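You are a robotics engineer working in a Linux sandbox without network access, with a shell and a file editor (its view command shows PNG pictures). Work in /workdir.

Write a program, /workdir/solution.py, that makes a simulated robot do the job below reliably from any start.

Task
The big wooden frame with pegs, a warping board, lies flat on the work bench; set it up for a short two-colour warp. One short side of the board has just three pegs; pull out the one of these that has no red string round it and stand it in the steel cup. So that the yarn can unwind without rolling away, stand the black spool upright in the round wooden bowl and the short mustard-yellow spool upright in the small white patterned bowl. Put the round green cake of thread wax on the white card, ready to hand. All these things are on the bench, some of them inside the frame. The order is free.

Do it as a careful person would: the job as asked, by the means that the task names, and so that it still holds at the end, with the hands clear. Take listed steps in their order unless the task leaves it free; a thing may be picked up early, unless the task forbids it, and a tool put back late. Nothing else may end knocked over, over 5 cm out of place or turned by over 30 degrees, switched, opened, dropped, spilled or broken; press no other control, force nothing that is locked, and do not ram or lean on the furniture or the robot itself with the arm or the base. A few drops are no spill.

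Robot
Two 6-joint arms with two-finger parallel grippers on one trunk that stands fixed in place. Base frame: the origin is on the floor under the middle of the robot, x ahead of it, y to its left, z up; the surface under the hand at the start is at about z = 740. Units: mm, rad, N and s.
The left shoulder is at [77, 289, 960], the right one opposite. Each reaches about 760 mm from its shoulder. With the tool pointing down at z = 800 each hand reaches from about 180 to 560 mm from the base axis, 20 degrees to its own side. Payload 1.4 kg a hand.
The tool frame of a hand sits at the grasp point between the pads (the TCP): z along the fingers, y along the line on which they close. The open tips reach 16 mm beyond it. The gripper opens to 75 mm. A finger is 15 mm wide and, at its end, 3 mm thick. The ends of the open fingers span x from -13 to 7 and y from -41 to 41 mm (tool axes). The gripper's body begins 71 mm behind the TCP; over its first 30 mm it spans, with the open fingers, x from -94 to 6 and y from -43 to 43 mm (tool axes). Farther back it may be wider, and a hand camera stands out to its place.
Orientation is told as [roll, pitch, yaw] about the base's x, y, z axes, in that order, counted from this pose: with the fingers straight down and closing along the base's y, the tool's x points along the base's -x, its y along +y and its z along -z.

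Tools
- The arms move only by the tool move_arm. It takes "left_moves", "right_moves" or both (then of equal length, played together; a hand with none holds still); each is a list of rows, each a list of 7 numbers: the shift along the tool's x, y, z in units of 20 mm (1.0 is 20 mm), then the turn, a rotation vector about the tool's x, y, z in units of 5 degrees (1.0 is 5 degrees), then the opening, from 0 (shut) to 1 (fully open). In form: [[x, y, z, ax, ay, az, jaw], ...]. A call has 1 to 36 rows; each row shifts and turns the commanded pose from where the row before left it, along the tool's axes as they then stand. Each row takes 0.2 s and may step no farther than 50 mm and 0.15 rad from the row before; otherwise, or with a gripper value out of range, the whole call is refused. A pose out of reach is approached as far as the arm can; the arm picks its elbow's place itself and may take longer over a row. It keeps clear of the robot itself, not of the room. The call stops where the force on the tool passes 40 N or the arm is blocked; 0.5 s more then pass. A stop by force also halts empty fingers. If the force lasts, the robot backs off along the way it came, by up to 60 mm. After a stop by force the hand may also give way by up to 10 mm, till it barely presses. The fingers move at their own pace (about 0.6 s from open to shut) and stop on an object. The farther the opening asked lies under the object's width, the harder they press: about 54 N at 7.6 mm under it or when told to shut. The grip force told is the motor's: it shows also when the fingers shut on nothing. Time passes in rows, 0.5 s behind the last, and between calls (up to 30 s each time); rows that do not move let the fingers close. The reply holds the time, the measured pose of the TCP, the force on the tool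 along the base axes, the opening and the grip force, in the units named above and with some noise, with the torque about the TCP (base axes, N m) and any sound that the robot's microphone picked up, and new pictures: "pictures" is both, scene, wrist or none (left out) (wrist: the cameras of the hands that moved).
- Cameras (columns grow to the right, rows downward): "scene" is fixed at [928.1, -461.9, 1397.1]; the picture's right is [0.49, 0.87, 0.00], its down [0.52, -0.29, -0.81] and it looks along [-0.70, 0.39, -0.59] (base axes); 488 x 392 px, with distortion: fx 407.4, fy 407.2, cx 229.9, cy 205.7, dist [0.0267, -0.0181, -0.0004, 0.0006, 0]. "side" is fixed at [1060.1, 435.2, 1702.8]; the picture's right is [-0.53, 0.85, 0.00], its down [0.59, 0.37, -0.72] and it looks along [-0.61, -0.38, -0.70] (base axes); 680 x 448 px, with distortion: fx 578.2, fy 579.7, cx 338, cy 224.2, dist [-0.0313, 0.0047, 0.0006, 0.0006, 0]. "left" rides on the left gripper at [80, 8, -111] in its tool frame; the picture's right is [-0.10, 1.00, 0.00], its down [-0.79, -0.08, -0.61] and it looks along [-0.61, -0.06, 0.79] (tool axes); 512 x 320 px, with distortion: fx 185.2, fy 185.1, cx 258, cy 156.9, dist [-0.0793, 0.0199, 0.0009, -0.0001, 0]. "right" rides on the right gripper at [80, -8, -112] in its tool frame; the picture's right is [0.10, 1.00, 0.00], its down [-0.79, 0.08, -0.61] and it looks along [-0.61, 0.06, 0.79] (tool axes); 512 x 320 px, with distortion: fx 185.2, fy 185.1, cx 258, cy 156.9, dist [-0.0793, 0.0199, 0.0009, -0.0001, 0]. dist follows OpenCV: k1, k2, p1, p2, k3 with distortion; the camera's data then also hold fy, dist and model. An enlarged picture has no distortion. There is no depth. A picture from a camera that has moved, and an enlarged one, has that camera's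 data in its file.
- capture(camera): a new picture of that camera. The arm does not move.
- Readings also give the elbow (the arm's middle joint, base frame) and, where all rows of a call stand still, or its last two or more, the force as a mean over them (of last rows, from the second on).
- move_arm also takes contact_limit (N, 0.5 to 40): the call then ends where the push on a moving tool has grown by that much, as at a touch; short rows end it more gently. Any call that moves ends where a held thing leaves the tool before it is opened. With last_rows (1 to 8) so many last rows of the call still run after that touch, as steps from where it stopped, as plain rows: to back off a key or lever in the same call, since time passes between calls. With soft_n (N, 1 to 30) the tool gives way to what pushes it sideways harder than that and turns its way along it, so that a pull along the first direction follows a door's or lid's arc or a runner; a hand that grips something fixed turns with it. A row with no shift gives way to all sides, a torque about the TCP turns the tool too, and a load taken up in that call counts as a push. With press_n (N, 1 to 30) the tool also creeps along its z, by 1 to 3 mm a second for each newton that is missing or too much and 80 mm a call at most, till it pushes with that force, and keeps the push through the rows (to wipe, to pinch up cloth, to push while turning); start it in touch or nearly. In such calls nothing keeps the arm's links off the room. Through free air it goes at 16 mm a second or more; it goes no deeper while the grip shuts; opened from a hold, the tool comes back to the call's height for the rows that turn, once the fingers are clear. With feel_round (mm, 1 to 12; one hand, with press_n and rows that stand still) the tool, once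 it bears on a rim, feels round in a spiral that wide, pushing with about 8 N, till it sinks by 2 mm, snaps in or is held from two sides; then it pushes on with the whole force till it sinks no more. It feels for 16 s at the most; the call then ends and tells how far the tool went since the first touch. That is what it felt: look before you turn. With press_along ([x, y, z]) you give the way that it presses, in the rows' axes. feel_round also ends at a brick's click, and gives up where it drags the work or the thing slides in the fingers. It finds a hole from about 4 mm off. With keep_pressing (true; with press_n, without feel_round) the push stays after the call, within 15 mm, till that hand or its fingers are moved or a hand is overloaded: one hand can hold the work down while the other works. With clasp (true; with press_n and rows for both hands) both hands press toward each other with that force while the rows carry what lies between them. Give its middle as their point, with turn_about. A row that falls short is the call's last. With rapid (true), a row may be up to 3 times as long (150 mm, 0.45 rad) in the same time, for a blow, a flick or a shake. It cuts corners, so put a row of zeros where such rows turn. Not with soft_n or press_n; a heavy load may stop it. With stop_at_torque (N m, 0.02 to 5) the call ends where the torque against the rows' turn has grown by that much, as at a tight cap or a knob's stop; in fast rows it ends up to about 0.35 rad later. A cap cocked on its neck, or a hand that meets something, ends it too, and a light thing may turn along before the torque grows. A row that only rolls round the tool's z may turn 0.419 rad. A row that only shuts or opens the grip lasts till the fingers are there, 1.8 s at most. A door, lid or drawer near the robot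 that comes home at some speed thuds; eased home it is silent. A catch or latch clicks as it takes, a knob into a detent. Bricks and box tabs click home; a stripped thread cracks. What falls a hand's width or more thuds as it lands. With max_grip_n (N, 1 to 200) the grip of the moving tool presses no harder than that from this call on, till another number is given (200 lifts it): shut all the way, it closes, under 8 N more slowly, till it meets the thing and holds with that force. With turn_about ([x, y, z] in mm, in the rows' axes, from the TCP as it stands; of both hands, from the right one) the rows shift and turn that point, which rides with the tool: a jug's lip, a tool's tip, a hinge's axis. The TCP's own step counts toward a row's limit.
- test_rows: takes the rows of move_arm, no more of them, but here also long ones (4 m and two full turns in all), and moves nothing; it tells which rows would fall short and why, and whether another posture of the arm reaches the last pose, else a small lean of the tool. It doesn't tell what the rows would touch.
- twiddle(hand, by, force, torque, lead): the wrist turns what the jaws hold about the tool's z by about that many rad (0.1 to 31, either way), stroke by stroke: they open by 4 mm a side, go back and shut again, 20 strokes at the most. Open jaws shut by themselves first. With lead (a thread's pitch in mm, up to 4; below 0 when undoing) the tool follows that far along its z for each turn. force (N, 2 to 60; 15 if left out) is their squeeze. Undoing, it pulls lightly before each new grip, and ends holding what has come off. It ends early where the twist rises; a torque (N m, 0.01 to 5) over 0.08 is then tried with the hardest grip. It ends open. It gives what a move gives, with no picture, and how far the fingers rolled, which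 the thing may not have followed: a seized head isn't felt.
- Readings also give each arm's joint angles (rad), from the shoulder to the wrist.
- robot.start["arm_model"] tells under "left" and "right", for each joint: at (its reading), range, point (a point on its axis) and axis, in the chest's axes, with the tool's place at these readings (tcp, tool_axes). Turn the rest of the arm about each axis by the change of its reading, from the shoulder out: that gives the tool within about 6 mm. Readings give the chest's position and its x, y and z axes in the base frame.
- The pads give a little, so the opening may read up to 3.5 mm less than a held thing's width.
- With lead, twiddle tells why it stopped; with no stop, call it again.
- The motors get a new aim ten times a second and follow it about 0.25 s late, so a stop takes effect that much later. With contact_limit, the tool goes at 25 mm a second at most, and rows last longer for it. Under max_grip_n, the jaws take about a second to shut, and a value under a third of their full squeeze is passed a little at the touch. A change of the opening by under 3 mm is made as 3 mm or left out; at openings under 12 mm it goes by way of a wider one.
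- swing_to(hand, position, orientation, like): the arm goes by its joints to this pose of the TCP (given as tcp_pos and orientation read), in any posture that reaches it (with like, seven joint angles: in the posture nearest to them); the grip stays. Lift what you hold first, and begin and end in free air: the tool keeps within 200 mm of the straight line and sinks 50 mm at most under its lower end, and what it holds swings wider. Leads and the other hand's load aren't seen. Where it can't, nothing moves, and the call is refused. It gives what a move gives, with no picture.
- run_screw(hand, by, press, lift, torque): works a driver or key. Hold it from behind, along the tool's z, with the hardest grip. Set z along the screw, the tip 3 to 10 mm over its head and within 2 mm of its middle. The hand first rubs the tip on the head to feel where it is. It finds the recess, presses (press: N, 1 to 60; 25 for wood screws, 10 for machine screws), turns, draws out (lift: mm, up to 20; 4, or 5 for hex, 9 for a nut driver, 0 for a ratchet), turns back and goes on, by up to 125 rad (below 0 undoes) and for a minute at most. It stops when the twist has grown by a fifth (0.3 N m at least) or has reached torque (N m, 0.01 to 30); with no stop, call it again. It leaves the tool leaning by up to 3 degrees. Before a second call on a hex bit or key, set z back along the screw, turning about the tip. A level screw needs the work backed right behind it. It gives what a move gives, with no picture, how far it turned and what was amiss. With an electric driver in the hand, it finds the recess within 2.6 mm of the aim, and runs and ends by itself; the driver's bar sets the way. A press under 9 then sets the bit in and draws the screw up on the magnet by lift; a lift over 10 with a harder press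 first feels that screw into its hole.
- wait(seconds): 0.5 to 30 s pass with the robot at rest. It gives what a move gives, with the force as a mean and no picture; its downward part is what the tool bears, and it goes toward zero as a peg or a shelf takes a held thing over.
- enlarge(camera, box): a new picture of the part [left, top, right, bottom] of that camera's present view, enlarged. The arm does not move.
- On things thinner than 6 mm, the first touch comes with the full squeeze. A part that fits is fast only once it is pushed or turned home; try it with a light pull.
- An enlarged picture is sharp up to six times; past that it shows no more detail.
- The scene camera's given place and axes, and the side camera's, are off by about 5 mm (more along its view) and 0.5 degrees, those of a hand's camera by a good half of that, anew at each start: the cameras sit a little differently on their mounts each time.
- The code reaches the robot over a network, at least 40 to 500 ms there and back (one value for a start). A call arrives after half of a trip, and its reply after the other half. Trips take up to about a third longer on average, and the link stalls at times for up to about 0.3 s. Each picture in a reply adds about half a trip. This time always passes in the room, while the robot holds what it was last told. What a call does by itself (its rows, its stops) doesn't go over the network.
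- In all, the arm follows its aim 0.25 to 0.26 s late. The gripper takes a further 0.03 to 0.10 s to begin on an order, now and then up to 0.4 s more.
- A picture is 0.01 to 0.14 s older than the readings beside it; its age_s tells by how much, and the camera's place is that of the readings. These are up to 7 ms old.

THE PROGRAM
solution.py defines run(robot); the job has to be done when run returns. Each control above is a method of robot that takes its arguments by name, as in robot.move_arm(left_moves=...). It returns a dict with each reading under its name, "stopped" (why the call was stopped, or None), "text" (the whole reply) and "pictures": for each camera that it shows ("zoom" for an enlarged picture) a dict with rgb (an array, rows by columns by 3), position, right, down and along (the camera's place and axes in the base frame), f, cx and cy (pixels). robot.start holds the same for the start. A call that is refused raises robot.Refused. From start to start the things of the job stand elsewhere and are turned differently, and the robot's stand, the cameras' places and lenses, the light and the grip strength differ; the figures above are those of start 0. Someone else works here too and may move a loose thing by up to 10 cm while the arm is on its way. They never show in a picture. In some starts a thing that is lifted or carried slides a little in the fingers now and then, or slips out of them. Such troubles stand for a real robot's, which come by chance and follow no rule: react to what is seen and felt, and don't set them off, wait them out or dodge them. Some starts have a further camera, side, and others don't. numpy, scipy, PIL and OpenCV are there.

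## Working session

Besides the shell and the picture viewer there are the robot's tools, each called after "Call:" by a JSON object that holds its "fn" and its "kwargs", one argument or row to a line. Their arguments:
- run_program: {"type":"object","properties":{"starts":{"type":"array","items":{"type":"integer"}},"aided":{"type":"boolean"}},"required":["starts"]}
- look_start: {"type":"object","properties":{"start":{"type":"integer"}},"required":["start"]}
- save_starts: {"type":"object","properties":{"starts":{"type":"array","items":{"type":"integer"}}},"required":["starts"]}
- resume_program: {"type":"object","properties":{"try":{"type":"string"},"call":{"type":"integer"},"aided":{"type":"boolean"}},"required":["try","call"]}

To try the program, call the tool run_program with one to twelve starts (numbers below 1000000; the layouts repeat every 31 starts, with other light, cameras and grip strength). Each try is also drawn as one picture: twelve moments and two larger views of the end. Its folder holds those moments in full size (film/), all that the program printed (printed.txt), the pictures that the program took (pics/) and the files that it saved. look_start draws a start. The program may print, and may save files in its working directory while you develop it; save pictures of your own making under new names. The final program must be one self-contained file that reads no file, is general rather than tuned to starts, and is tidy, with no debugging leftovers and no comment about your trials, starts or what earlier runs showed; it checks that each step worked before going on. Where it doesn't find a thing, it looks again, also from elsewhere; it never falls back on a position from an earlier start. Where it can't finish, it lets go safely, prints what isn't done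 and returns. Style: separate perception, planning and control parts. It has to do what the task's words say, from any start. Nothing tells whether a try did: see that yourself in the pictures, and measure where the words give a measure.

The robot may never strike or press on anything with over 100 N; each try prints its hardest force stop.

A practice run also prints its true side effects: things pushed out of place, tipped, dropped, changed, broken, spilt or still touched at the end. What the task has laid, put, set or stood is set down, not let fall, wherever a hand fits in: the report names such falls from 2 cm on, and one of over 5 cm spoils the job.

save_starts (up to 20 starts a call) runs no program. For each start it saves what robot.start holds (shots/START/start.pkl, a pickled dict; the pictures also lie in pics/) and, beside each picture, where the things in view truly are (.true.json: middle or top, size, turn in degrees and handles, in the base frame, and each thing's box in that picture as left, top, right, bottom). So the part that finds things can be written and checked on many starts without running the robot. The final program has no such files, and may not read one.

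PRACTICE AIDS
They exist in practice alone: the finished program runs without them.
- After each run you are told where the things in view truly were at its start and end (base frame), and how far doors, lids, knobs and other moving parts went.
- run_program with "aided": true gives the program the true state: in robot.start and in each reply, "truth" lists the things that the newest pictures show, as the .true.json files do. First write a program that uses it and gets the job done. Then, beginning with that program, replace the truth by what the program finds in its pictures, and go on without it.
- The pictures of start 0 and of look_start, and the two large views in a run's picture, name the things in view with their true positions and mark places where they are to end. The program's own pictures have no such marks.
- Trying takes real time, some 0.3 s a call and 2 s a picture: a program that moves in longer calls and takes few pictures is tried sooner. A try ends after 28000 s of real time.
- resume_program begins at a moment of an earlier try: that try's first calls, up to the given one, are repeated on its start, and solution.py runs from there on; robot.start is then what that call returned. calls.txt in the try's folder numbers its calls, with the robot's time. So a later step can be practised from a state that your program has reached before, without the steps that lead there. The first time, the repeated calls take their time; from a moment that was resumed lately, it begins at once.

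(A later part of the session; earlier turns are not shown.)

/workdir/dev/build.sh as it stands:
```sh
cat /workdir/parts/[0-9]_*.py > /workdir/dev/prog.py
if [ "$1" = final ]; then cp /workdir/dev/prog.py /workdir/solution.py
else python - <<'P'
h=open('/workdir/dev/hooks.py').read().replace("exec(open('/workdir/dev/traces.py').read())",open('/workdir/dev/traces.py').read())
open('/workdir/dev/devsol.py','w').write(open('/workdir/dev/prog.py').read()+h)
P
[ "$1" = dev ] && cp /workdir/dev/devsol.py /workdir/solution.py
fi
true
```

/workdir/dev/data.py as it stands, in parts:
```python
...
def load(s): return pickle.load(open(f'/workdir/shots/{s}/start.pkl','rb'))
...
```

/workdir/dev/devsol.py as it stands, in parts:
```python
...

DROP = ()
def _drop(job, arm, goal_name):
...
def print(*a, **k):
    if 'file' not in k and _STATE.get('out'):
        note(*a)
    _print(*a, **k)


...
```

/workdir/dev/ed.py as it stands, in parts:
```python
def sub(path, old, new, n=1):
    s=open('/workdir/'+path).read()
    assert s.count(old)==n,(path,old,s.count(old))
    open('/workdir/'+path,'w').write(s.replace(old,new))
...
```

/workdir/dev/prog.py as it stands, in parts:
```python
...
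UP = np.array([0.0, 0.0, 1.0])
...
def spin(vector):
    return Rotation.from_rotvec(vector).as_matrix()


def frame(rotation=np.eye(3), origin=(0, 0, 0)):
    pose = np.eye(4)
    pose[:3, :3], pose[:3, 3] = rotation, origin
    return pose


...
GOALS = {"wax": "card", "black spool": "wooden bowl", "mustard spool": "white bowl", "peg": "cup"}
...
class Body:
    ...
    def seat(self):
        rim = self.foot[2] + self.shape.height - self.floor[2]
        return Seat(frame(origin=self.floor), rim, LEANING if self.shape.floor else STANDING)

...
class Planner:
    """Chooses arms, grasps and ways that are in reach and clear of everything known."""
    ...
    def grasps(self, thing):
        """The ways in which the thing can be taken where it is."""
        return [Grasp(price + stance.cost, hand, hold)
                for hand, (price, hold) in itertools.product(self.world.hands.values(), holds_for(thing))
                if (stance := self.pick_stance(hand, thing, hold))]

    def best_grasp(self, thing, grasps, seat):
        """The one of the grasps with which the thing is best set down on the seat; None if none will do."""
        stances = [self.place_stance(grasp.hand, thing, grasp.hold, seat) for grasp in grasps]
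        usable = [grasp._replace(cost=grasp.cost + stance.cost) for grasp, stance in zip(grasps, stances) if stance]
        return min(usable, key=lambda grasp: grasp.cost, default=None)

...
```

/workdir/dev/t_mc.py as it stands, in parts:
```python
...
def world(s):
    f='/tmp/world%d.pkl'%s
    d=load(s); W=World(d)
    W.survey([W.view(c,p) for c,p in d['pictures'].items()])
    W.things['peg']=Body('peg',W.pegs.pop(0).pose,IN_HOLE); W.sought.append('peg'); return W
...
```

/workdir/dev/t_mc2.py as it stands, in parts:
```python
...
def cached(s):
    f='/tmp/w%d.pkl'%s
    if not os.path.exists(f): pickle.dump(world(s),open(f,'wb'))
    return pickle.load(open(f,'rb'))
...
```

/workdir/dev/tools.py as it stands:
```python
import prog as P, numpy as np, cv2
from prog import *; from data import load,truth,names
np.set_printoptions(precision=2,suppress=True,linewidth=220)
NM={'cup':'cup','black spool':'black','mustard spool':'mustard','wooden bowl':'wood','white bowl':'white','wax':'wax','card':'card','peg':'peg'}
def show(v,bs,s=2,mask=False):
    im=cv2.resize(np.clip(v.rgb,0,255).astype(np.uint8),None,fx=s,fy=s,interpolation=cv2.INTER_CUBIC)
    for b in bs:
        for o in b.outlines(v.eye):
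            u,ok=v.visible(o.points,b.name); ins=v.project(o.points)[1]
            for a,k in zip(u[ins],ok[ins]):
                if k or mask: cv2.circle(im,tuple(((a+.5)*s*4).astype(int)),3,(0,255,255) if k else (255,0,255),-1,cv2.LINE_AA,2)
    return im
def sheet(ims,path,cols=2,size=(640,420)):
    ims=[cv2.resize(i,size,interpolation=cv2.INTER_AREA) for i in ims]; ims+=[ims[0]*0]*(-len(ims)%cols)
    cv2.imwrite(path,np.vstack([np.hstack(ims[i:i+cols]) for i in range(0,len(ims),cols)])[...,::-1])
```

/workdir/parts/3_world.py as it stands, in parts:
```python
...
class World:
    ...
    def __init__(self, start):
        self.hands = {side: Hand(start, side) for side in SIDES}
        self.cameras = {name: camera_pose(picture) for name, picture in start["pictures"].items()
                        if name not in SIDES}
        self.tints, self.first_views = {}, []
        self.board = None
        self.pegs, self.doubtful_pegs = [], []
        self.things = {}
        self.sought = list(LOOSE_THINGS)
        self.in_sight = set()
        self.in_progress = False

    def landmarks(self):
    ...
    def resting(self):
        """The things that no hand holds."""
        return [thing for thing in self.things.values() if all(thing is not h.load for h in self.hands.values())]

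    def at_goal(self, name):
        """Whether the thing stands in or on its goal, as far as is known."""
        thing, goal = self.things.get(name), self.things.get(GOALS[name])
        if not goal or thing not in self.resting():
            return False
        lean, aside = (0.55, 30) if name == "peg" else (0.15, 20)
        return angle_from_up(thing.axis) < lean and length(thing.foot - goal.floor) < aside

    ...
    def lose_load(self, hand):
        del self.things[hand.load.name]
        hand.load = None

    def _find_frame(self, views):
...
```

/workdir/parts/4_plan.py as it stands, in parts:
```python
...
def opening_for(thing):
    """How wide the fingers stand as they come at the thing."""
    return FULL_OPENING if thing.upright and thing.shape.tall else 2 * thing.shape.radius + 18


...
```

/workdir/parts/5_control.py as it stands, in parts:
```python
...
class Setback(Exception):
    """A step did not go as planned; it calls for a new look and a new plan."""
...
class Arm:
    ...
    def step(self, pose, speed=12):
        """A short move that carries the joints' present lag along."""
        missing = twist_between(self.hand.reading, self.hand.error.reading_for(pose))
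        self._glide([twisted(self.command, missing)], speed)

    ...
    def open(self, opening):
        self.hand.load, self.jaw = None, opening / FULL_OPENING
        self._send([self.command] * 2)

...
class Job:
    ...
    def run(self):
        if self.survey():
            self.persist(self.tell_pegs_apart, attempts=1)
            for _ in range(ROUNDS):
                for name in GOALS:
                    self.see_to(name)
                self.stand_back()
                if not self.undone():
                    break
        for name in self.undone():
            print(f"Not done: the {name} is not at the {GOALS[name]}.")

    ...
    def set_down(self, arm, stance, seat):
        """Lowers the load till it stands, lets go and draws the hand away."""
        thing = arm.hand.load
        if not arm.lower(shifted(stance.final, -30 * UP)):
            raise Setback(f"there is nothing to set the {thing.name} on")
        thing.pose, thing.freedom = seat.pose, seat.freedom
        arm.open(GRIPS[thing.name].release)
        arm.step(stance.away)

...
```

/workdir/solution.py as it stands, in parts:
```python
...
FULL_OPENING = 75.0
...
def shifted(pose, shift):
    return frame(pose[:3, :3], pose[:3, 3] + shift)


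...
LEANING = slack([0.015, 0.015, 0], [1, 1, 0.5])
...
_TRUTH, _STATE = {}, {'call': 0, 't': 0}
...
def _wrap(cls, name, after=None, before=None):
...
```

```bash
cd /workdir/runs; for s in 3; do echo == $s; grep -n -B14 -A6 "LOST" 028_start$s/trace.txt | cut -c1-200 | head -60; done; for s in 7 9 3 15 20 1; do echo == $s; grep -A5 "DROPPED" 028_start$s/trace.txt | cut -c1-200; done
```

```text
== 3
22-[32 53s] look left  cpu 0.2  sight  | 
23-[34 53s] look left,scene,side  cpu 0.5  sight bla,car,cup,mus,peg,whi,woo | 
24-[39 61s] lowered touch [568.4  65.  740.6] off [ 1.8 -0.7 30.3] [-0.2 -0.5 -0.1] lag [ 6.1 -3.  15.6]
25-[42 65s] look left  cpu 0.2  sight car,peg,wax | 
26-[42 65s] ==== transfer ('black spool',)
27-[44 72s] travel left [384.8 260.6 895.8] h-7 t25 off [ 0.9 -2.1 -1.8]
28-[45 72s] look left  cpu 0.3  sight bla,cup,wax,woo | 
29-[47 76s] settle [406.9 258.7 855.1] h-7 t25 off [-0.8  0.8 -1.2] [0.3 0.1 0.2] lag [ 0.8 -0.7  2.3]
30-[48 76s] look left  cpu 0.2  sight bla,cup,wax | 
31-[50 78s] look left  cpu 0.2  sight bla,cup,wax | 
32-[54 83s] lowered   off [-0.   0.1 -0.2] [ 0.  -0.1 -0.1] lag [1.8 1.9 3. ]
33-[55 83s] look left  cpu 0.2  sight bla,cup,wax | 
34-[56 86s] closed 47.2
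35-[58 92s] STOPPED stopped in row 6 (left hand): the held thing left the tool; the commanded pose is now the measured one
36:[58 92s] LOST black spool [495.4 208.8 898.9] h-13 t25
37-[58 92s] Setback: it slipped out of the fingers.
38-[65 96s] look left,right,scene,side  cpu 3.5  sight bla,car,cup,mus,peg,wax,whi,woo | 
39-[65 96s] ==== transfer ('black spool',)
40-[66 105s] travel left [407.2 296.9 906.8] h-60 t9 off [-0.8 -1.7 -0.9]
41-[69 105s] look left,scene,side  cpu 0.6  sight bla,car,cup,mus,peg,wax,whi,woo | 
42-[70 105s] tube 0.24 [-1.9 -9.8 -0. ]
--
82-[141 217s] ==== transfer ('peg',)
83-[143 223s] travel right [ 250. -410.  985.] h0 t0 off [ 0.1  1.  -3.4]
84-[144 228s] travel left [399.7 -98.2 981.7] h-52 t41 off [-1.9  2.6  3.3]
85-[145 228s] look left  cpu 0.2  sight peg,whi | black [-4.2  1.9  1.9] tilt 0/0
86-[146 230s] settle [ 417.7 -122.   947.9] h-52 t41 off [-0.5 -0.  -1.2] [ 0.4  0.2 -0.5] lag [-2.5  2.6  2.2]
87-[147 230s] look left  cpu 0.2  sight peg,whi | black [-4.2  1.9  1.9] tilt 0/0
88-[149 233s] look left  cpu 0.2  sight peg,whi | black [-4.2  1.9  1.9] tilt 0/0
89-[152 237s] lowered   off [-0.3 -0.1 -1.5] [ 0.2  0.1 -0. ] lag [ 0.2  0.6 -1. ]
90-[153 237s] look left  cpu 0.2  sight peg,whi | black [-4.2  1.9  1.9] tilt 0/0
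91-[154 239s] closed 14.2
92-[154 239s] pull
93-[172 283s] pulled
94-[174 283s] frame moved [ 0.  -0.  -0.  -0.8 -0.  -0.2]
95-[175 287s] travel left [ 389.4   43.9 1054.7] h-36 t40 off [-0.3 -2.5 -2.2]
96:[175 287s] LOST peg [ 389.2   41.4 1052.5] h-36 t39
97-[177 290s] Setback: DROPPED peg.
98-[183 292s] look left,right,scene,side  cpu 3.2 MISSING ['peg'] sight bla,car,cup,mus,wax,whi,woo | 
99-[183 292s] ==== transfer ('peg',)
100-[184 300s] travel left [329.5 120.7 902.8] h-25 t29 off [-2.1 -3.   1.3]
101-[187 300s] look left,scene,side  cpu 2.7  sight bla,car,cup,mus,peg,wax,whi,woo | 
102-[189 308s] travel left [357.2  62.7 961.8] h-37 t25 off [-2.6  2.8  0.8]
== 7
[152 211s] Setback: DROPPED peg.
[158 213s] look left,right,scene,side  cpu 3.7  sight bla,car,cup,mus,peg,wax,whi,woo | 
[158 213s] ==== transfer ('peg',)
[160 222s] travel left [329.5 121.8 961.8] h-30 t25 off [ 2.8 -0.5  3.6]
[161 222s] look left  cpu 0.2  sight bla,cup,peg,woo | 
[162 224s] settle [345.5 112.8 921.1] h-30 t24 off [-1.   1.3  0.3] [0.  0.3 0.3] lag [1.9 0.8 3.9]
== 9
[161 224s] Setback: DROPPED peg.
[167 226s] look left,right,scene,side  cpu 3.5  sight bla,car,cup,mus,peg,wax,whi,woo | 
[167 226s] ==== transfer ('peg',)
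[169 237s] travel right [ 250. -410.  985.] h0 t0 off [-0.1  2.1 -0.4]
[170 242s] travel left [369.3 -22.2 961.8] h-45 t25 off [-0.5  1.8  0.8]
[171 242s] look left  cpu 0.2  sight bla,car,cup,peg,wax | black [-4.9  0.7  3.7] tilt 1/0
== 3
[177 290s] Setback: DROPPED peg.
[183 292s] look left,right,scene,side  cpu 3.2 MISSING ['peg'] sight bla,car,cup,mus,wax,whi,woo | 
[183 292s] ==== transfer ('peg',)
[184 300s] travel left [329.5 120.7 902.8] h-25 t29 off [-2.1 -3.   1.3]
[187 300s] look left,scene,side  cpu 2.7  sight bla,car,cup,mus,peg,wax,whi,woo | 
[189 308s] travel left [357.2  62.7 961.8] h-37 t25 off [-2.6  2.8  0.8]
== 15
[147 205s] Setback: DROPPED peg.
[153 207s] look left,right,scene,side  cpu 3.6  sight bla,car,cup,mus,peg,wax,whi,woo | 
[153 207s] ==== transfer ('peg',)
[153 207s] Setback: the peg cannot be taken.
[159 213s] look left,right,scene,side  cpu 0.8  sight bla,car,cup,mus,peg,wax,whi,woo | 
[159 213s] ==== transfer ('peg',)
== 20
[175 236s] Setback: DROPPED peg.
[181 238s] look left,right,scene,side  cpu 3.2 MISSING ['peg'] sight bla,car,cup,mus,wax,whi,woo | white [-4.7  2.7  0.5] tilt 0/0
[181 238s] ==== transfer ('peg',)
[182 246s] travel right [ 250. -410.  985.] h0 t0 off [-1.1  0.6 -0.7]
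[183 249s] travel left [329.5 119.  902.9] h-25 t30 off [-0.2  0.1  2.3]
[186 249s] look left,scene,side  cpu 2.7  sight bla,car,cup,mus,peg,wax,whi,woo | musta [-4.3  1.7  1.8] tilt 2/0
== 1
[153 243s] Setback: DROPPED peg.
[159 245s] look left,right,scene,side  cpu 3.0 MISSING ['peg'] sight bla,car,cup,mus,wax,whi,woo | 
[159 245s] ==== transfer ('peg',)
[160 252s] travel left [329.6 120.9 903. ] h-25 t29 off [-0.9 -0.3 -2.5]
[163 252s] look left,scene,side  cpu 2.6  sight bla,car,cup,mus,peg,wax,whi,woo | peg [ 24.    5.3 -34.1] tilt 89/67
[163 252s] Setback: the peg cannot be taken.
```

```bash
cd /workdir/runs; awk '/transfer \(.mustard/{p=1} /transfer \(.peg/{p=0} p' 028_start20/trace.txt | cut -c1-210
```

```text
[82 109s] ==== transfer ('mustard spool',)
[84 116s] travel left [250. 400. 985.] h0 t0 off [ 0.9 -1.6 -3.2]
[85 118s] travel right [ 263.1 -314.7  885. ] h-7 t5 off [0.1 0.3 1. ]
[86 118s] look right  cpu 0.2  sight car,wax | black [ 4.4 -2.   3.1] tilt 1/0 musta [-28.5  85.2  15. ] tilt 0/92 wax [ 4.2 -1.5 -0.2] tilt 0/0 woode [ 5.2 -2.2 -0. ] tilt 0/0
[88 118s] look right,scene,side  cpu 1.2  sight bla,car,cup,mus,peg,wax,whi,woo | white [-4.7  2.4  0.5] tilt 0/0 black [ 2.8 -3.4  2.8] tilt 0/0 musta [-6.9  2.1  0.9] tilt 89/92
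[88 118s] Setback: the mustard spool is not where it was.
[94 122s] look left,right,scene,side  cpu 0.8  sight bla,car,cup,mus,peg,wax,whi,woo | white [-4.9  2.3  0.5] tilt 0/0 black [ 2.9 -2.8  2.6] tilt 0/0 musta [-4.3  3.3  0.9] tilt 89/92
[94 122s] ==== transfer ('mustard spool',)
[95 128s] travel right [ 333.6 -367.7  901.6] h42 t19 off [-0.7  0.5  0.6]
[98 128s] look right,scene,side  cpu 0.5  sight bla,car,cup,mus,wax,whi,woo | white [-5.1  2.3  0.5] tilt 0/0 musta [-4.3  3.2  0.9] tilt 89/92
[99 128s] tube 0.09 [ 1.3 -9.9 -0. ]
[99 128s] tube 0.57 [-1.3  9.9 -0. ]
[101 134s] travel right [ 294.8 -355.7  885. ] h95 t29 off [-0.5 -0.7 -2.9]
[102 134s] look right  cpu 0.2  sight mus,whi | white [-4.4  1.9  0.5] tilt 0/0 musta [-3.8  3.3  0.9] tilt 89/92
[103 138s] settle [ 296.8 -378.1  804.4] h96 t29 off [-0.1  2.   3. ] [ 0.  -0.6  0.4] lag [-0.7  1.3  0.1]
[104 138s] look right  cpu 0.2  sight mus,whi | white [-4.4  1.8  0.5] tilt 0/0 musta [-3.7  3.5  0.9] tilt 89/92
[106 140s] look right  cpu 0.1  sight mus,whi | white [-4.4  1.6  0.5] tilt 0/0 musta [-3.7  3.7  0.9] tilt 89/92
[110 144s] lowered   off [-1.3  0.2 -0.1] [-0.   0.2  0.1] lag [-1.3 -1.5  3.1]
[111 144s] look right  cpu 0.1  sight mus,whi | white [-4.4  1.8  0.5] tilt 0/0 musta [-3.7  3.7  0.9] tilt 89/92
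[112 147s] closed 48.1
[114 156s] travel right [ 354.1 -441.7  870. ] h37 t60 off [-2.7  0.2 -2. ]
[115 156s] look right  cpu 0.6  sight peg | white [-4.4  1.8  0.5] tilt 0/0
[117 156s] look right,scene,side  cpu 0.9  sight bla,car,cup,peg,wax,whi,woo | white [-4.7  2.3  0.5] tilt 0/0
[119 156s] load support 0.83 hold [41.1  0.2 25.9] tilt 2.5 open 48.1 musta [-3.6  1.5  1.1] tilt 2/3
[123 164s] settle [ 393.1 -411.5  868.5] h37 t61 off [-0.8  1.4 -0.7] [-0.   0.1 -0. ] lag [-4.8  3.8 -7.3]
[124 164s] look right  cpu 0.5  sight peg,whi | white [-5.3  2.3  0.5] tilt 0/0 musta [-3.5  2.8  1. ] tilt 0/1
[126 164s] load support 0.84 hold [42.3  0.  26.2] tilt 0.8 open 48.1 musta [-3.4  2.7 -0.1] tilt 0/1
[128 168s] look right  cpu 0.5  sight  | white [-5.3  2.3  0.5] tilt 0/0 black [ 3.2 -2.4  2.3] tilt 1/0
[130 168s] look right,scene,side  cpu 0.6  sight bla,car,cup,peg,wax,woo | white [-6.   3.2  0.5] tilt 0/0 black [ 2.6 -3.1  2.6] tilt 2/0
[138 179s] lowered touch [ 397.7 -408.6  744.4] off [ 2.5 -0.6 30.3] [ 0.  -1.   0.2] lag [ 5.8 -2.5  7.2]
[141 182s] look right  cpu 0.6  sight  | black [ 2.2 -2.9  2.8] tilt 2/0
[143 182s] look right,scene,side  cpu 0.5  sight bla,car,cup,mus,peg,wax,whi,woo | white [-3.9  2.3  0.5] tilt 0/0 black [ 2.4 -2.9  2.9] tilt 2/0
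[213 273s] ==== transfer ('mustard spool',)
[245 294s] ==== transfer ('mustard spool',)
```

```bash
cd /workdir/dev; export OMP_NUM_THREADS=1; tail -12 t_mc.py; (timeout 500 python t_mc.py "range(0,8)" "[('wax','up'),('mustard spool','lie'),('black spool','lie'),('black spool','up')]" > /tmp/a.txt 2>&1 &) ; timeout 500 python t_mc2.py "range(0,12)" "['wax','wax','mustard spool','black spool']"; sleep 20; cat /tmp/a.txt; cd ..; sh dev/build.sh dev; sed -i "s/^DROP = ()/DROP = ('wax', 'black spool', 'mustard spool')/" solution.py
```

```text
                th.pose=frame(spin((a+rng.normal(0,0.3))*UP),p+d*25)@lying_pose(th.shape); th.freedom=LYING
            else: th.pose=frame(origin=p)
            sp=placed(th.pose,th.spheres())
            if sp[:,0].min()>edge+10 and (n!='peg' or W.board.distance(sp[:,:3]+30*UP).min()>10) and all((o.distance(sp[:,:3])-sp[:,3]).min()>(3 if mode=='lie' else 12) for o in W.solids() if o is not th and o.name!='card'): break
        t0=time.process_time(); G=PL.grasps(th); r=PL.best_grasp(th,G,g.seat); res='direct'
        if not r:
            r=PL.stopover(th,G,g); res='stop' if r else 'NONE'
        dt=time.process_time()-t0; T.append(dt)
        C[n[:3],mode,res]+=1
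        if res=='NONE': print(s,n[:3],th.middle[:2].round(),th.axis.round(1),len(G),len(W.bare_places(th)),'gap %.0f'%min((o.distance(sp[:,:3])-sp[:,3]).min() for o in W.solids() if o is not th and o.name!='card'),'%.0fs'%dt)
        th.pose,th.freedom=old
  print(sorted(C.items()),np.percentile(T,[50,90,100]))
[(('bla', 'direct'), 12), (('mus', 'direct'), 12), (('wax', 'direct'), 21), (('wax', 'stop'), 3)] [0.93 1.66 8.17]
```

```bash
sleep 45; cat /tmp/a.txt
```

```text
[(('bla', 'lie', 'direct'), 4), (('bla', 'lie', 'stop'), 4), (('bla', 'up', 'direct'), 8), (('mus', 'lie', 'direct'), 3), (('mus', 'lie', 'stop'), 5), (('wax', 'up', 'direct'), 7), (('wax', 'up', 'stop'), 1)] [0.8  3.39 6.83]
```

Call:
{"fn": "run_program", "kwargs": {
  "starts": [2,5,11,18],
  "aided": true
}}

```text
start 2: the program ran to its end; ended at 361 s after 263 calls; force stops 0; side effects: none; picture: runs/029_start2/film.png
truly, at the start (base frame, mm): idle peg middle [430.0, -144.0, 863.0], turned -90.0 degrees; steel cup top [410.0, 100.0, 744.0], turned -90.0 degrees; yarn spool middle [420.0, 260.0, 797.0], turned -90.0 degrees; wooden bowl top [550.0, 190.0, 747.0], turned -90.0 degrees; yarn spool middle [283.0, -323.0, 779.0], turned 94.0 degrees; patterned bowl top [461.0, -311.0, 744.0], turned -173.0 degrees; wax cake middle [470.0, 0.0, 748.0], turned -90.0 degrees; warp card middle [560.0, 70.0, 740.0], turned -86.0 degrees; steel cup middle [410.0, 100.0, 798.0], turned -90.0 degrees; wooden bowl middle [550.0, 190.0, 770.0], turned -90.0 degrees; patterned bowl middle [461.0, -311.0, 768.0], turned -173.0 degrees; warping board middle [565.0, 295.0, 776.0], turned -90.0 degrees; old warp slip middle [565.0, -75.0, 740.0], its own corners [[533.0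, -9.0, 740.0], [522.0, -135.0, 740.0], [597.0, -142.0, 740.0], [608.0, -15.0, 740.0]], 100% lying open; spare peg middle [615.0, 293.0, 753.0], turned -90.0 degrees; zero key middle [612.0, -501.0, 775.0], slid to -0.0 (shut 0.0, open 4.0); spare peg middle [615.0, 323.0, 753.0], turned -90.0 degrees
truly, at the end (base frame, mm): idle peg middle [414.0, 97.0, 832.0], turned -66.0 degrees; steel cup top [410.0, 100.0, 744.0], turned -90.0 degrees; yarn spool middle [551.0, 187.0, 803.0], turned 28.0 degrees; wooden bowl top [550.0, 190.0, 747.0], turned -90.0 degrees; yarn spool middle [461.0, -311.0, 782.0], turned 17.0 degrees; patterned bowl top [461.0, -311.0, 744.0], turned -173.0 degrees; wax cake middle [561.0, 69.0, 749.0], turned -151.0 degrees; warp card middle [560.0, 70.0, 740.0], turned -86.0 degrees; patterned bowl middle [461.0, -311.0, 768.0], turned -173.0 degrees; start ring middle [528.0, 437.0, 743.0], turned -90.0 degrees; steel cup middle [410.0, 100.0, 798.0], turned -90.0 degrees; warping board middle [564.0, 295.0, 776.0], turned -90.0 degrees; zero key middle [612.0, -501.0, 775.0], slid to -0.0 (shut 0.0, open 4.0); end counter middle [600.0, -520.0, 757.0], turned -90.0 degrees; wooden bowl middle [550.0, 190.0, 770.0], turned -90.0 degrees; count key middle [612.0, -535.0, 775.0], slid to -0.0 (shut 0.0, open 4.0)
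truly, parts that move: zero key slides from 0 (shut) to 4 (open) mm: -0 at the start, -0 to -0 on the way, -0 at the end; tool drawer slides from 0 (shut) to 300 (open) mm: 0 at the start, 0 to 0 on the way, 0 at the end; count key slides from 0 (shut) to 4 (open) mm: -0 at the start, -0 to -0 on the way, -0 at the end; shuttle drawer slides from 0 (shut) to 300 (open) mm: 0 at the start, 0 to 0 on the way, 0 at the end
Setback: DROPPED wax.
Setback: DROPPED black spool.
Setback: DROPPED mustard spool.
undone [] cpu 54 calls 263 wax [ 1. -1.] t0 bla [ 1. -3.] t0 mus [0. 0.] t0 peg [ 4. -3.] t0

start 5: the program ran to its end; ended at 339 s after 244 calls; force stops 0; side effects: none; picture: runs/029_start5/film.png
truly, at the start (base frame, mm): idle peg middle [380.0, -144.0, 863.0], turned -90.0 degrees; steel cup top [360.0, 100.0, 744.0], turned -90.0 degrees; yarn spool middle [370.0, 260.0, 797.0], turned -90.0 degrees; wooden bowl top [500.0, 190.0, 747.0], turned -90.0 degrees; yarn spool middle [230.0, -265.0, 779.0], turned 131.0 degrees; patterned bowl top [380.0, -332.0, 744.0], turned -79.0 degrees; wax cake middle [420.0, 0.0, 748.0], turned -90.0 degrees; warp card middle [510.0, 70.0, 740.0], turned -86.0 degrees; steel cup middle [360.0, 100.0, 798.0], turned -90.0 degrees; patterned bowl middle [380.0, -332.0, 768.0], turned -79.0 degrees; wooden bowl middle [500.0, 190.0, 770.0], turned -90.0 degrees; warping board middle [515.0, 295.0, 776.0], turned -90.0 degrees; zero key middle [562.0, -501.0, 775.0], slid to -0.0 (shut 0.0, open 4.0); old warp slip middle [515.0, -75.0, 740.0], its own corners [[483.0, -9.0, 740.0], [472.0, -135.0, 740.0], [547.0, -142.0, 740.0], [558.0, -15.0, 740.0]], 100% lying open; end counter middle [550.0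, -520.0, 757.0], turned -90.0 degrees; count key middle [562.0, -535.0, 775.0], slid to -0.0 (shut 0.0, open 4.0)
truly, at the end (base frame, mm): idle peg middle [363.0, 99.0, 832.0], turned -67.0 degrees; steel cup top [360.0, 100.0, 744.0], turned -90.0 degrees; yarn spool middle [504.0, 186.0, 803.0], turned -99.0 degrees; wooden bowl top [500.0, 190.0, 747.0], turned -90.0 degrees; yarn spool middle [379.0, -333.0, 782.0], turned 84.0 degrees; patterned bowl top [380.0, -332.0, 744.0], turned -79.0 degrees; wax cake middle [510.0, 67.0, 749.0], turned -73.0 degrees; warp card middle [510.0, 70.0, 740.0], turned -86.0 degrees; patterned bowl middle [380.0, -332.0, 768.0], turned -79.0 degrees; start ring middle [478.0, 437.0, 743.0], turned -90.0 degrees; warping board middle [515.0, 295.0, 776.0], turned -90.0 degrees; steel cup middle [360.0, 100.0, 798.0], turned -90.0 degrees; idle peg middle [312.0, 743.0, 840.0], turned -90.0 degrees; zero key middle [562.0, -501.0, 775.0], slid to -0.0 (shut 0.0, open 4.0); end counter middle [550.0, -520.0, 757.0], turned -90.0 degrees; count key middle [562.0, -535.0, 775.0], slid to -0.0 (shut 0.0, open 4.0)
truly, parts that move: zero key slides from 0 (shut) to 4 (open) mm: -0 at the start, -0 to -0 on the way, -0 at the end; count key slides from 0 (shut) to 4 (open) mm: -0 at the start, -0 to -0 on the way, -0 at the end; tool drawer slides from 0 (shut) to 300 (open) mm: 0 at the start, 0 to 0 on the way, 0 at the end; shuttle drawer slides from 0 (shut) to 300 (open) mm: 0 at the start, 0 to 0 on the way, 0 at the end
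Setback: DROPPED wax.
Setback: DROPPED black spool.
Setback: DROPPED mustard spool.
undone [] cpu 52 calls 244 wax [ 0. -3.] t0 bla [ 4. -4.] t0 mus [-1. -1.] t0 peg [ 3. -1.] t0

start 11: the program ran to its end; ended at 396 s after 278 calls; force stops 0; side effects: none; picture: runs/029_start11/film.png
truly, at the start (base frame, mm): idle peg middle [430.0, -144.0, 863.0], turned -90.0 degrees; steel cup top [410.0, 100.0, 744.0], turned -90.0 degrees; yarn spool middle [420.0, 260.0, 797.0], turned -90.0 degrees; wooden bowl top [550.0, 190.0, 747.0], turned -90.0 degrees; yarn spool middle [367.0, -380.0, 779.0], turned 9.0 degrees; patterned bowl top [360.0, -265.0, 744.0], turned -86.0 degrees; wax cake middle [470.0, 0.0, 748.0], turned -90.0 degrees; warp card middle [560.0, 70.0, 740.0], turned -86.0 degrees; steel cup middle [410.0, 100.0, 798.0], turned -90.0 degrees; patterned bowl middle [360.0, -265.0, 768.0], turned -86.0 degrees; wooden bowl middle [550.0, 190.0, 770.0], turned -90.0 degrees; zero key middle [612.0, -501.0, 775.0], slid to -0.0 (shut 0.0, open 4.0); end counter middle [600.0, -520.0, 757.0], turned -90.0 degrees; old warp slip middle [565.0, -75.0, 740.0], its own corners [[533.0, -9.0, 740.0], [522.0, -135.0, 740.0], [597.0, -142.0, 740.0], [608.0, -15.0, 740.0]], 100% lying open; count key middle [612.0, -535.0, 775.0], slid to -0.0 (shut 0.0, open 4.0); warping board middle [565.0, 295.0, 776.0], turned -90.0 degrees
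truly, at the end (base frame, mm): idle peg middle [413.0, 98.0, 832.0], turned -66.0 degrees; steel cup top [410.0, 100.0, 744.0], turned -90.0 degrees; yarn spool middle [551.0, 193.0, 803.0], turned 27.0 degrees; wooden bowl top [551.0, 190.0, 747.0], turned -91.0 degrees; yarn spool middle [361.0, -264.0, 782.0], turned 47.0 degrees; patterned bowl top [360.0, -265.0, 744.0], turned -86.0 degrees; wax cake middle [560.0, 72.0, 749.0], turned -151.0 degrees; warp card middle [557.0, 69.0, 740.0], turned -86.0 degrees; patterned bowl middle [360.0, -265.0, 768.0], turned -86.0 degrees; start ring middle [528.0, 437.0, 743.0], turned -90.0 degrees; idle peg middle [362.0, 743.0, 840.0], turned -90.0 degrees; steel cup middle [410.0, 100.0, 798.0], turned -90.0 degrees; warping board middle [564.0, 295.0, 776.0], turned -90.0 degrees; idle peg middle [431.0, 743.0, 841.0], turned -90.0 degrees; wooden bowl middle [551.0, 190.0, 770.0], turned -91.0 degrees; zero key middle [612.0, -501.0, 775.0], slid to -0.0 (shut 0.0, open 4.0)
truly, parts that move: zero key slides from 0 (shut) to 4 (open) mm: -0 at the start, -0 to -0 on the way, -0 at the end; count key slides from 0 (shut) to 4 (open) mm: -0 at the start, -0 to -0 on the way, -0 at the end; tool drawer slides from 0 (shut) to 300 (open) mm: 0 at the start, 0 to 0 on the way, 0 at the end; shuttle drawer slides from 0 (shut) to 300 (open) mm: 0 at the start, 0 to 0 on the way, 0 at the end
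Setback: DROPPED wax.
Setback: DROPPED black spool.
Setback: the mustard spool is not where it was.
Setback: DROPPED mustard spool.
undone [] cpu 57 calls 278 wax [3. 3.] t0 bla [0. 3.] t0 mus [1. 1.] t0 peg [ 3. -2.] t0

start 18: the program ran to its end; ended at 912 s after 601 calls; force stops 0; side effects: yarn spool tipped; yarn spool on the floor; yarn spool was dropped, not set down; picture: runs/029_start18/film.png
truly, at the start (base frame, mm): idle peg middle [430.0, -144.0, 863.0], turned -90.0 degrees; steel cup top [410.0, 100.0, 744.0], turned -90.0 degrees; yarn spool middle [420.0, 260.0, 797.0], turned -90.0 degrees; wooden bowl top [550.0, 190.0, 747.0], turned -90.0 degrees; yarn spool middle [272.0, -280.0, 779.0], turned 87.0 degrees; patterned bowl top [387.0, -320.0, 744.0], turned 80.0 degrees; wax cake middle [470.0, 0.0, 748.0], turned -90.0 degrees; warp card middle [560.0, 70.0, 740.0], turned -86.0 degrees; steel cup middle [410.0, 100.0, 798.0], turned -90.0 degrees; patterned bowl middle [387.0, -320.0, 768.0], turned 80.0 degrees; wooden bowl middle [550.0, 190.0, 770.0], turned -90.0 degrees; warping board middle [565.0, 295.0, 776.0], turned -90.0 degrees; old warp slip middle [565.0, -75.0, 740.0], its own corners [[533.0, -9.0, 740.0], [522.0, -135.0, 740.0], [597.0, -142.0, 740.0], [608.0, -15.0, 740.0]], 100% lying open; zero key middle [612.0, -501.0, 775.0], slid to -0.0 (shut 0.0, open 4.0); end counter middle [600.0, -520.0, 757.0], turned -90.0 degrees; count key middle [612.0, -535.0, 775.0], slid to -0.0 (shut 0.0, open 4.0)
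truly, at the end (base frame, mm): idle peg middle [413.0, 99.0, 832.0], turned -66.0 degrees; steel cup top [410.0, 100.0, 744.0], turned -90.0 degrees; yarn spool middle [552.0, 188.0, 803.0], turned -98.0 degrees; wooden bowl top [550.0, 190.0, 747.0], turned -90.0 degrees; yarn spool middle [369.0, -250.0, 24.0], turned -109.0 degrees; patterned bowl top [387.0, -320.0, 744.0], turned 80.0 degrees; wax cake middle [563.0, 74.0, 749.0], turned -152.0 degrees; warp card middle [559.0, 70.0, 740.0], turned -86.0 degrees; patterned bowl middle [387.0, -320.0, 768.0], turned 80.0 degrees; start ring middle [528.0, 437.0, 743.0], turned -90.0 degrees; idle peg middle [362.0, 743.0, 840.0], turned -90.0 degrees; steel cup middle [410.0, 100.0, 798.0], turned -90.0 degrees; warping board middle [564.0, 295.0, 776.0], turned -90.0 degrees; shuttle drawer middle [437.0, 457.0, 626.0], slid to 0.0 (shut 0.0, open 300.0); idle peg middle [431.0, 743.0, 841.0], turned -90.0 degrees; zero key middle [612.0, -501.0, 775.0], slid to -0.0 (shut 0.0, open 4.0)
truly, parts that move: zero key slides from 0 (shut) to 4 (open) mm: -0 at the start, -0 to -0 on the way, -0 at the end; count key slides from 0 (shut) to 4 (open) mm: -0 at the start, -0 to -0 on the way, -0 at the end; tool drawer slides from 0 (shut) to 300 (open) mm: 0 at the start, 0 to 0 on the way, 0 at the end; shuttle drawer slides from 0 (shut) to 300 (open) mm: 0 at the start, 0 to 0 on the way, 0 at the end
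Setback: DROPPED wax.
Setback: it slipped out of the fingers.
Setback: DROPPED black spool.
Setback: DROPPED mustard spool.
Setback: the mustard spool is nowhere to be seen.
Setback: the mustard spool is nowhere to be seen.
Setback: the mustard spool is nowhere to be seen.
Setback: the mustard spool is nowhere to be seen.
Setback: the mustard spool is nowhere to be seen.
Setback: the mustard spool is nowhere to be seen.
Setback: the mustard spool is nowhere to be seen.
Setback: the mustard spool is nowhere to be seen.
Setback: the mustard spool is nowhere to be seen.
Setback: the mustard spool is nowhere to be seen.
Setback: the mustard spool is nowhere to be seen.
Setback: the mustard spool is nowhere to be seen.
Setback: the mustard spool is nowhere to be seen.
Setback: the mustard spool is nowhere to be seen.
Not done: the mustard spool is not at the white bowl.
undone ['mustard spool'] cpu 258 calls 601 wax [4. 4.] t0 bla [ 2. -2.] t0 mus [-18.  70.] t93 peg [ 3. -1.] t0
```

```bash
cd /workdir/runs; grep -B7 -A2 "LOST" 029_start18/trace.txt | cut -c1-170 | head -48; grep -l "slipped" */printed.txt; ls -d */ | wc -l
```

```text
[12 26s] settle [454.2   4.8 800.6] h-22 t20 off [ 0.1 -1.1 -1.4] [-0.  -0.  -0.2] lag [ 1.1 -0.8  4.8]
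[13 26s] look left  cpu 0.2  sight wax | 
[15 28s] look left  cpu 0.2  sight wax | 
[20 33s] lowered   off [-0.8  1.  -2. ] [-0.1  0.2 -0.1] lag [ 2.2 -1.7  6.7]
[21 33s] look left  cpu 0.1  sight wax | 
[22 36s] closed 37.4
[24 42s] travel left [522.7 106.1 870. ] h-44 t19 off [-0.3 -0.9  4.2]
[24 42s] LOST wax [522.4 105.1 874.2] h-44 t20
[26 45s] Setback: DROPPED wax.
[32 48s] look left,right,scene,side  cpu 1.5  sight bla,car,cup,mus,peg,wax,whi,woo | 
--
[38 68s] settle [511.4  72.7 791.6] h67 t39 off [-0.2  1.3 -2.7] [-0.1  0.3  0.2] lag [ 0.7 -1.4  3.2]
[39 68s] look right  cpu 0.2  sight car,wax | 
[41 70s] look right  cpu 0.2  sight car,wax | 
[45 75s] lowered   off [-1.9 -0.9 -0.5] [-0.4  0.5 -0.1] lag [-0.7 -0.4  5.9]
[46 75s] look right  cpu 0.2  sight car,wax | 
[47 77s] closed 36.7
[49 82s] STOPPED stopped in row 5 (right hand): the held thing left the tool; the commanded pose is now the measured one
[49 82s] LOST wax [514.7  59.5 826.2] h49 t36
[49 82s] Setback: it slipped out of the fingers.
[56 88s] look left,right,scene,side  cpu 1.5  sight bla,car,cup,mus,peg,wax,whi,woo | 
--
[97 150s] settle [399.9 261.6 855.1] h-7 t25 off [-0.2 -2.   1. ] [-0.2 -0.  -0.3] lag [ 1.6 -0.8  3. ]
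[98 150s] look left  cpu 0.2  sight bla,cup,wax | 
[100 152s] look left  cpu 0.2  sight bla,cup,wax | 
[103 157s] lowered   off [-1.4 -0.2 -0.2] [ 0.2  0.5 -0.1] lag [ 1.3 -2.2  2.1]
[104 157s] look left  cpu 0.2  sight bla,cup | 
[105 159s] closed 46.8
[107 163s] travel left [426.3 248.7 877.7] h-8 t23 off [-3.8  0.9 -5.2]
[107 163s] LOST black spool [422.5 249.5 872.4] h-8 t22
[109 166s] Setback: DROPPED black spool.
[115 169s] look left,right,scene,side  cpu 3.0  sight bla,car,cup,mus,peg,wax,whi,woo | 
--
[154 225s] settle [ 265.1 -281.6  834.1] h7 t4 off [ 2.2  0.1 -0.1] [-0.   0.  -0.1] lag [2.3 1.8 0.6]
[155 225s] look right  cpu 0.2  sight cup,mus | cup [ 3.7  2.7 -0. ] tilt 0/0
[157 227s] look right  cpu 0.2  sight mus | 
[161 232s] lowered   off [ 0.2  0.3 -0.1] [-0.1 -0.3 -0.1] lag [2.4 1.4 1. ]
[162 232s] look right  cpu 0.2  sight mus | 
[163 234s] closed 47.9
[165 239s] travel right [ 313.  -308.   871.8] h2 t4 off [-1.5  2.5 -0.9]
[165 239s] LOST mustard spool [ 311.4 -305.4  871. ] h2 t4
[167 242s] Setback: DROPPED mustard spool.
[173 244s] look left,right,scene,side  cpu 2.5 MISSING ['mustard spool'] sight bla,car,cup,peg,wax,whi,woo | 
010_start1/printed.txt
014_start17/printed.txt
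019_start24/printed.txt
019_start27/printed.txt
020_start27/printed.txt
022_start408/printed.txt
024_start9/printed.txt
028_start3/printed.txt
029_start18/printed.txt
105
```

```bash
cd /workdir/runs; for r in 010_start1 014_start17 019_start24 019_start27 020_start27 022_start408 024_start9 028_start3 029_start18; do echo "== $r"; grep -B4 "slipped" $r/trace.txt | grep -v "look\|settle" | cut -c1-150; done
```

```text
== 010_start1
[427 596s] load support 0.76 hold [ 7.2  1.7 48.5] tilt 12.9 open 47.7  [-3.4 -3.8  0.1] tilt 12/3 ca
[428 599s] STOPPED stopped in row 5 (right hand): the held thing left the tool; the commanded pose is now the measured one
[428 599s] Setback in new: it slipped out of the fingers.
== 014_start17
[110 136s] closed 42.9
[111 139s] STOPPED stopped in row 5 (right hand): the held thing left the tool; the commanded pose is now the measured one
[111 139s] Setback: it slipped out of the fingers.
== 019_start24
[57 94s] lowered   off [-0.7  0.4  0. ] [0.2 0.4 0.1] lag [-0.5 -1.1  4.6]
[59 97s] closed 46.2
[61 107s] STOPPED stopped in row 27 (left hand): the held thing left the tool; the commanded pose is now the measured one
[61 107s] Setback: it slipped out of the fingers.
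== 019_start27
[27 47s] closed 49.0
[29 56s] STOPPED stopped in row 23 (right hand): the held thing left the tool; the commanded pose is now the measured one
[29 56s] Setback: it slipped out of the fingers.
== 020_start27
[27 49s] closed 47.9
[28 53s] STOPPED stopped in row 9 (right hand): the held thing left the tool; the commanded pose is now the measured one
[28 53s] LOST mustard spool [ 329.5 -351.4  838.2] h50 t41
[28 53s] Setback: it slipped out of the fingers.
== 022_start408
[17 38s] closed 37.3
[19 45s] STOPPED stopped in row 8 (left hand): the held thing left the tool; the commanded pose is now the measured one
[19 45s] LOST wax [465.2  80.2 865.1] h-39 t13
[19 45s] Setback: it slipped out of the fingers.
== 024_start9
[151 220s] STOPPED stopped in row 2 (left hand): the held thing left the tool; the commanded pose is now the measured one
[151 220s] LOST wax [564.4  18.5 768.3] h-44 t24
[151 220s] Setback: it slipped out of the fingers.
== 028_start3
[56 86s] closed 47.2
[58 92s] STOPPED stopped in row 6 (left hand): the held thing left the tool; the commanded pose is now the measured one
[58 92s] LOST black spool [495.4 208.8 898.9] h-13 t25
[58 92s] Setback: it slipped out of the fingers.
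== 029_start18
[47 77s] closed 36.7
[49 82s] STOPPED stopped in row 5 (right hand): the held thing left the tool; the commanded pose is now the measured one
[49 82s] LOST wax [514.7  59.5 826.2] h49 t36
[49 82s] Setback: it slipped out of the fingers.
```

```bash
cd /workdir/dev; export OMP_NUM_THREADS=1; cat > t_d4.py <<'E'
"""A thing that has fallen into its goal: can it be taken again?"""
from t_mc2 import *
import prog
rng=np.random.default_rng(1); C=collections.Counter()
for s in eval(sys.argv[1]):
    W=cached(s); PL=Planner(W); W.in_progress=True
    for n,g in GOALS.items():
        th,goal=W.things[n],W.things[g]
        for lean,aside in ((0,0),(0,6),(0.3 if n!='wax' else 0,10)):
            a=rng.uniform(0,6.3); th.freedom=goal.seat.freedom
            if n=='peg' and lean: lean,aside=0.37,-21
            th.pose=frame(spin(a*UP),goal.floor)@frame(spin([-lean,0,0]),[0,aside,lean*th.shape.radius])
            G=PL.grasps(th); r=PL.best_grasp(th,G,goal.seat)
            C[n[:3],lean,aside,'direct' if r else 'grasps' if G else 'NONE']+=1
        th.pose=goal.seat.pose
for k in sorted(C): print(k,C[k])
E
python t_d4.py "range(0,8)"
```

```text
('bla', 0, 0, 'direct') 8
('bla', 0, 6, 'direct') 8
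('bla', 0.3, 10, 'direct') 8
('mus', 0, 0, 'direct') 8
('mus', 0, 6, 'NONE') 1
('mus', 0, 6, 'direct') 7
('mus', 0.3, 10, 'direct') 8
('peg', 0, 0, 'direct') 8
('peg', 0, 6, 'direct') 8
('peg', 0.37, -21, 'direct') 8
('wax', 0, 0, 'direct') 8
('wax', 0, 6, 'direct') 8
('wax', 0, 10, 'direct') 8
```

```bash
cd /workdir; python - <<'E'
import sys; sys.path.insert(0,'dev')
from ed import *
sub('parts/3_world.py','''        self.in_sight = set()
        self.in_progress = False
''','''        self.in_sight, self.fallen = set(), set()
        self.in_progress = False
''',1)
sub('parts/3_world.py','''        """Whether the thing stands in or on its goal, as far as is known."""
        thing, goal = self.things.get(name), self.things.get(GOALS[name])
        if not goal or thing not in self.resting():
''','''        """Whether the thing stands in or on its goal, as far as is known, and has not just fallen there."""
        thing, goal = self.things.get(name), self.things.get(GOALS[name])
        if not goal or thing not in self.resting() or name in self.fallen:
''',1)
sub('parts/3_world.py','''        del self.things[hand.load.name]
        hand.load = None
''','''        self.fallen.add(hand.load.name)
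        del self.things[hand.load.name]
        hand.load = None
''',1)
sub('parts/4_plan.py','''    return FULL_OPENING if thing.upright and thing.shape.tall else 2 * thing.shape.radius + 18
''','''    stands_free = thing.upright and thing.shape.tall and thing.freedom is not LEANING
    return FULL_OPENING if stands_free else 2 * thing.shape.radius + 18
''',1)
sub('parts/5_control.py','''            print(f"Not done: the {name} is not at the {GOALS[name]}.")''','''            print(f"Not done: the {name} is not set down at the {GOALS[name]}.")''',1)
sub('parts/5_control.py','''        thing.pose, thing.freedom = seat.pose, seat.freedom
        arm.open(''','''        thing.pose, thing.freedom = seat.pose, seat.freedom
        self.world.fallen.discard(thing.name)
        arm.open(''',1)
E
cat >> dev/traces.py <<'E'


DROPAT = ()
def _drop_at(job, arm, stance, seat):
    """Test only: the fingers open just over the goal, once for each of the named things."""
    hand = arm.hand; name = hand.load.name
    if name in DROPAT and name not in _STATE.setdefault('dropped', []):
        _STATE['dropped'].append(name)
        arm.step(shifted(stance.final, 55 * UP))
        job.world.lose_load(hand); arm.open(FULL_OPENING); job.robot.wait(seconds=1)
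        raise Setback('DROPPED ' + name)
_wrap(Job, 'set_down', before=_drop_at)
E
sh dev/build.sh dev; sed -i "s/^DROPAT = ()/DROPAT = ('wax', 'black spool', 'mustard spool', 'peg')/" solution.py; grep -n "^DROP" solution.py
```

```text
1949:DROP = ()
1964:DROPAT = ('wax', 'black spool', 'mustard spool', 'peg')
```

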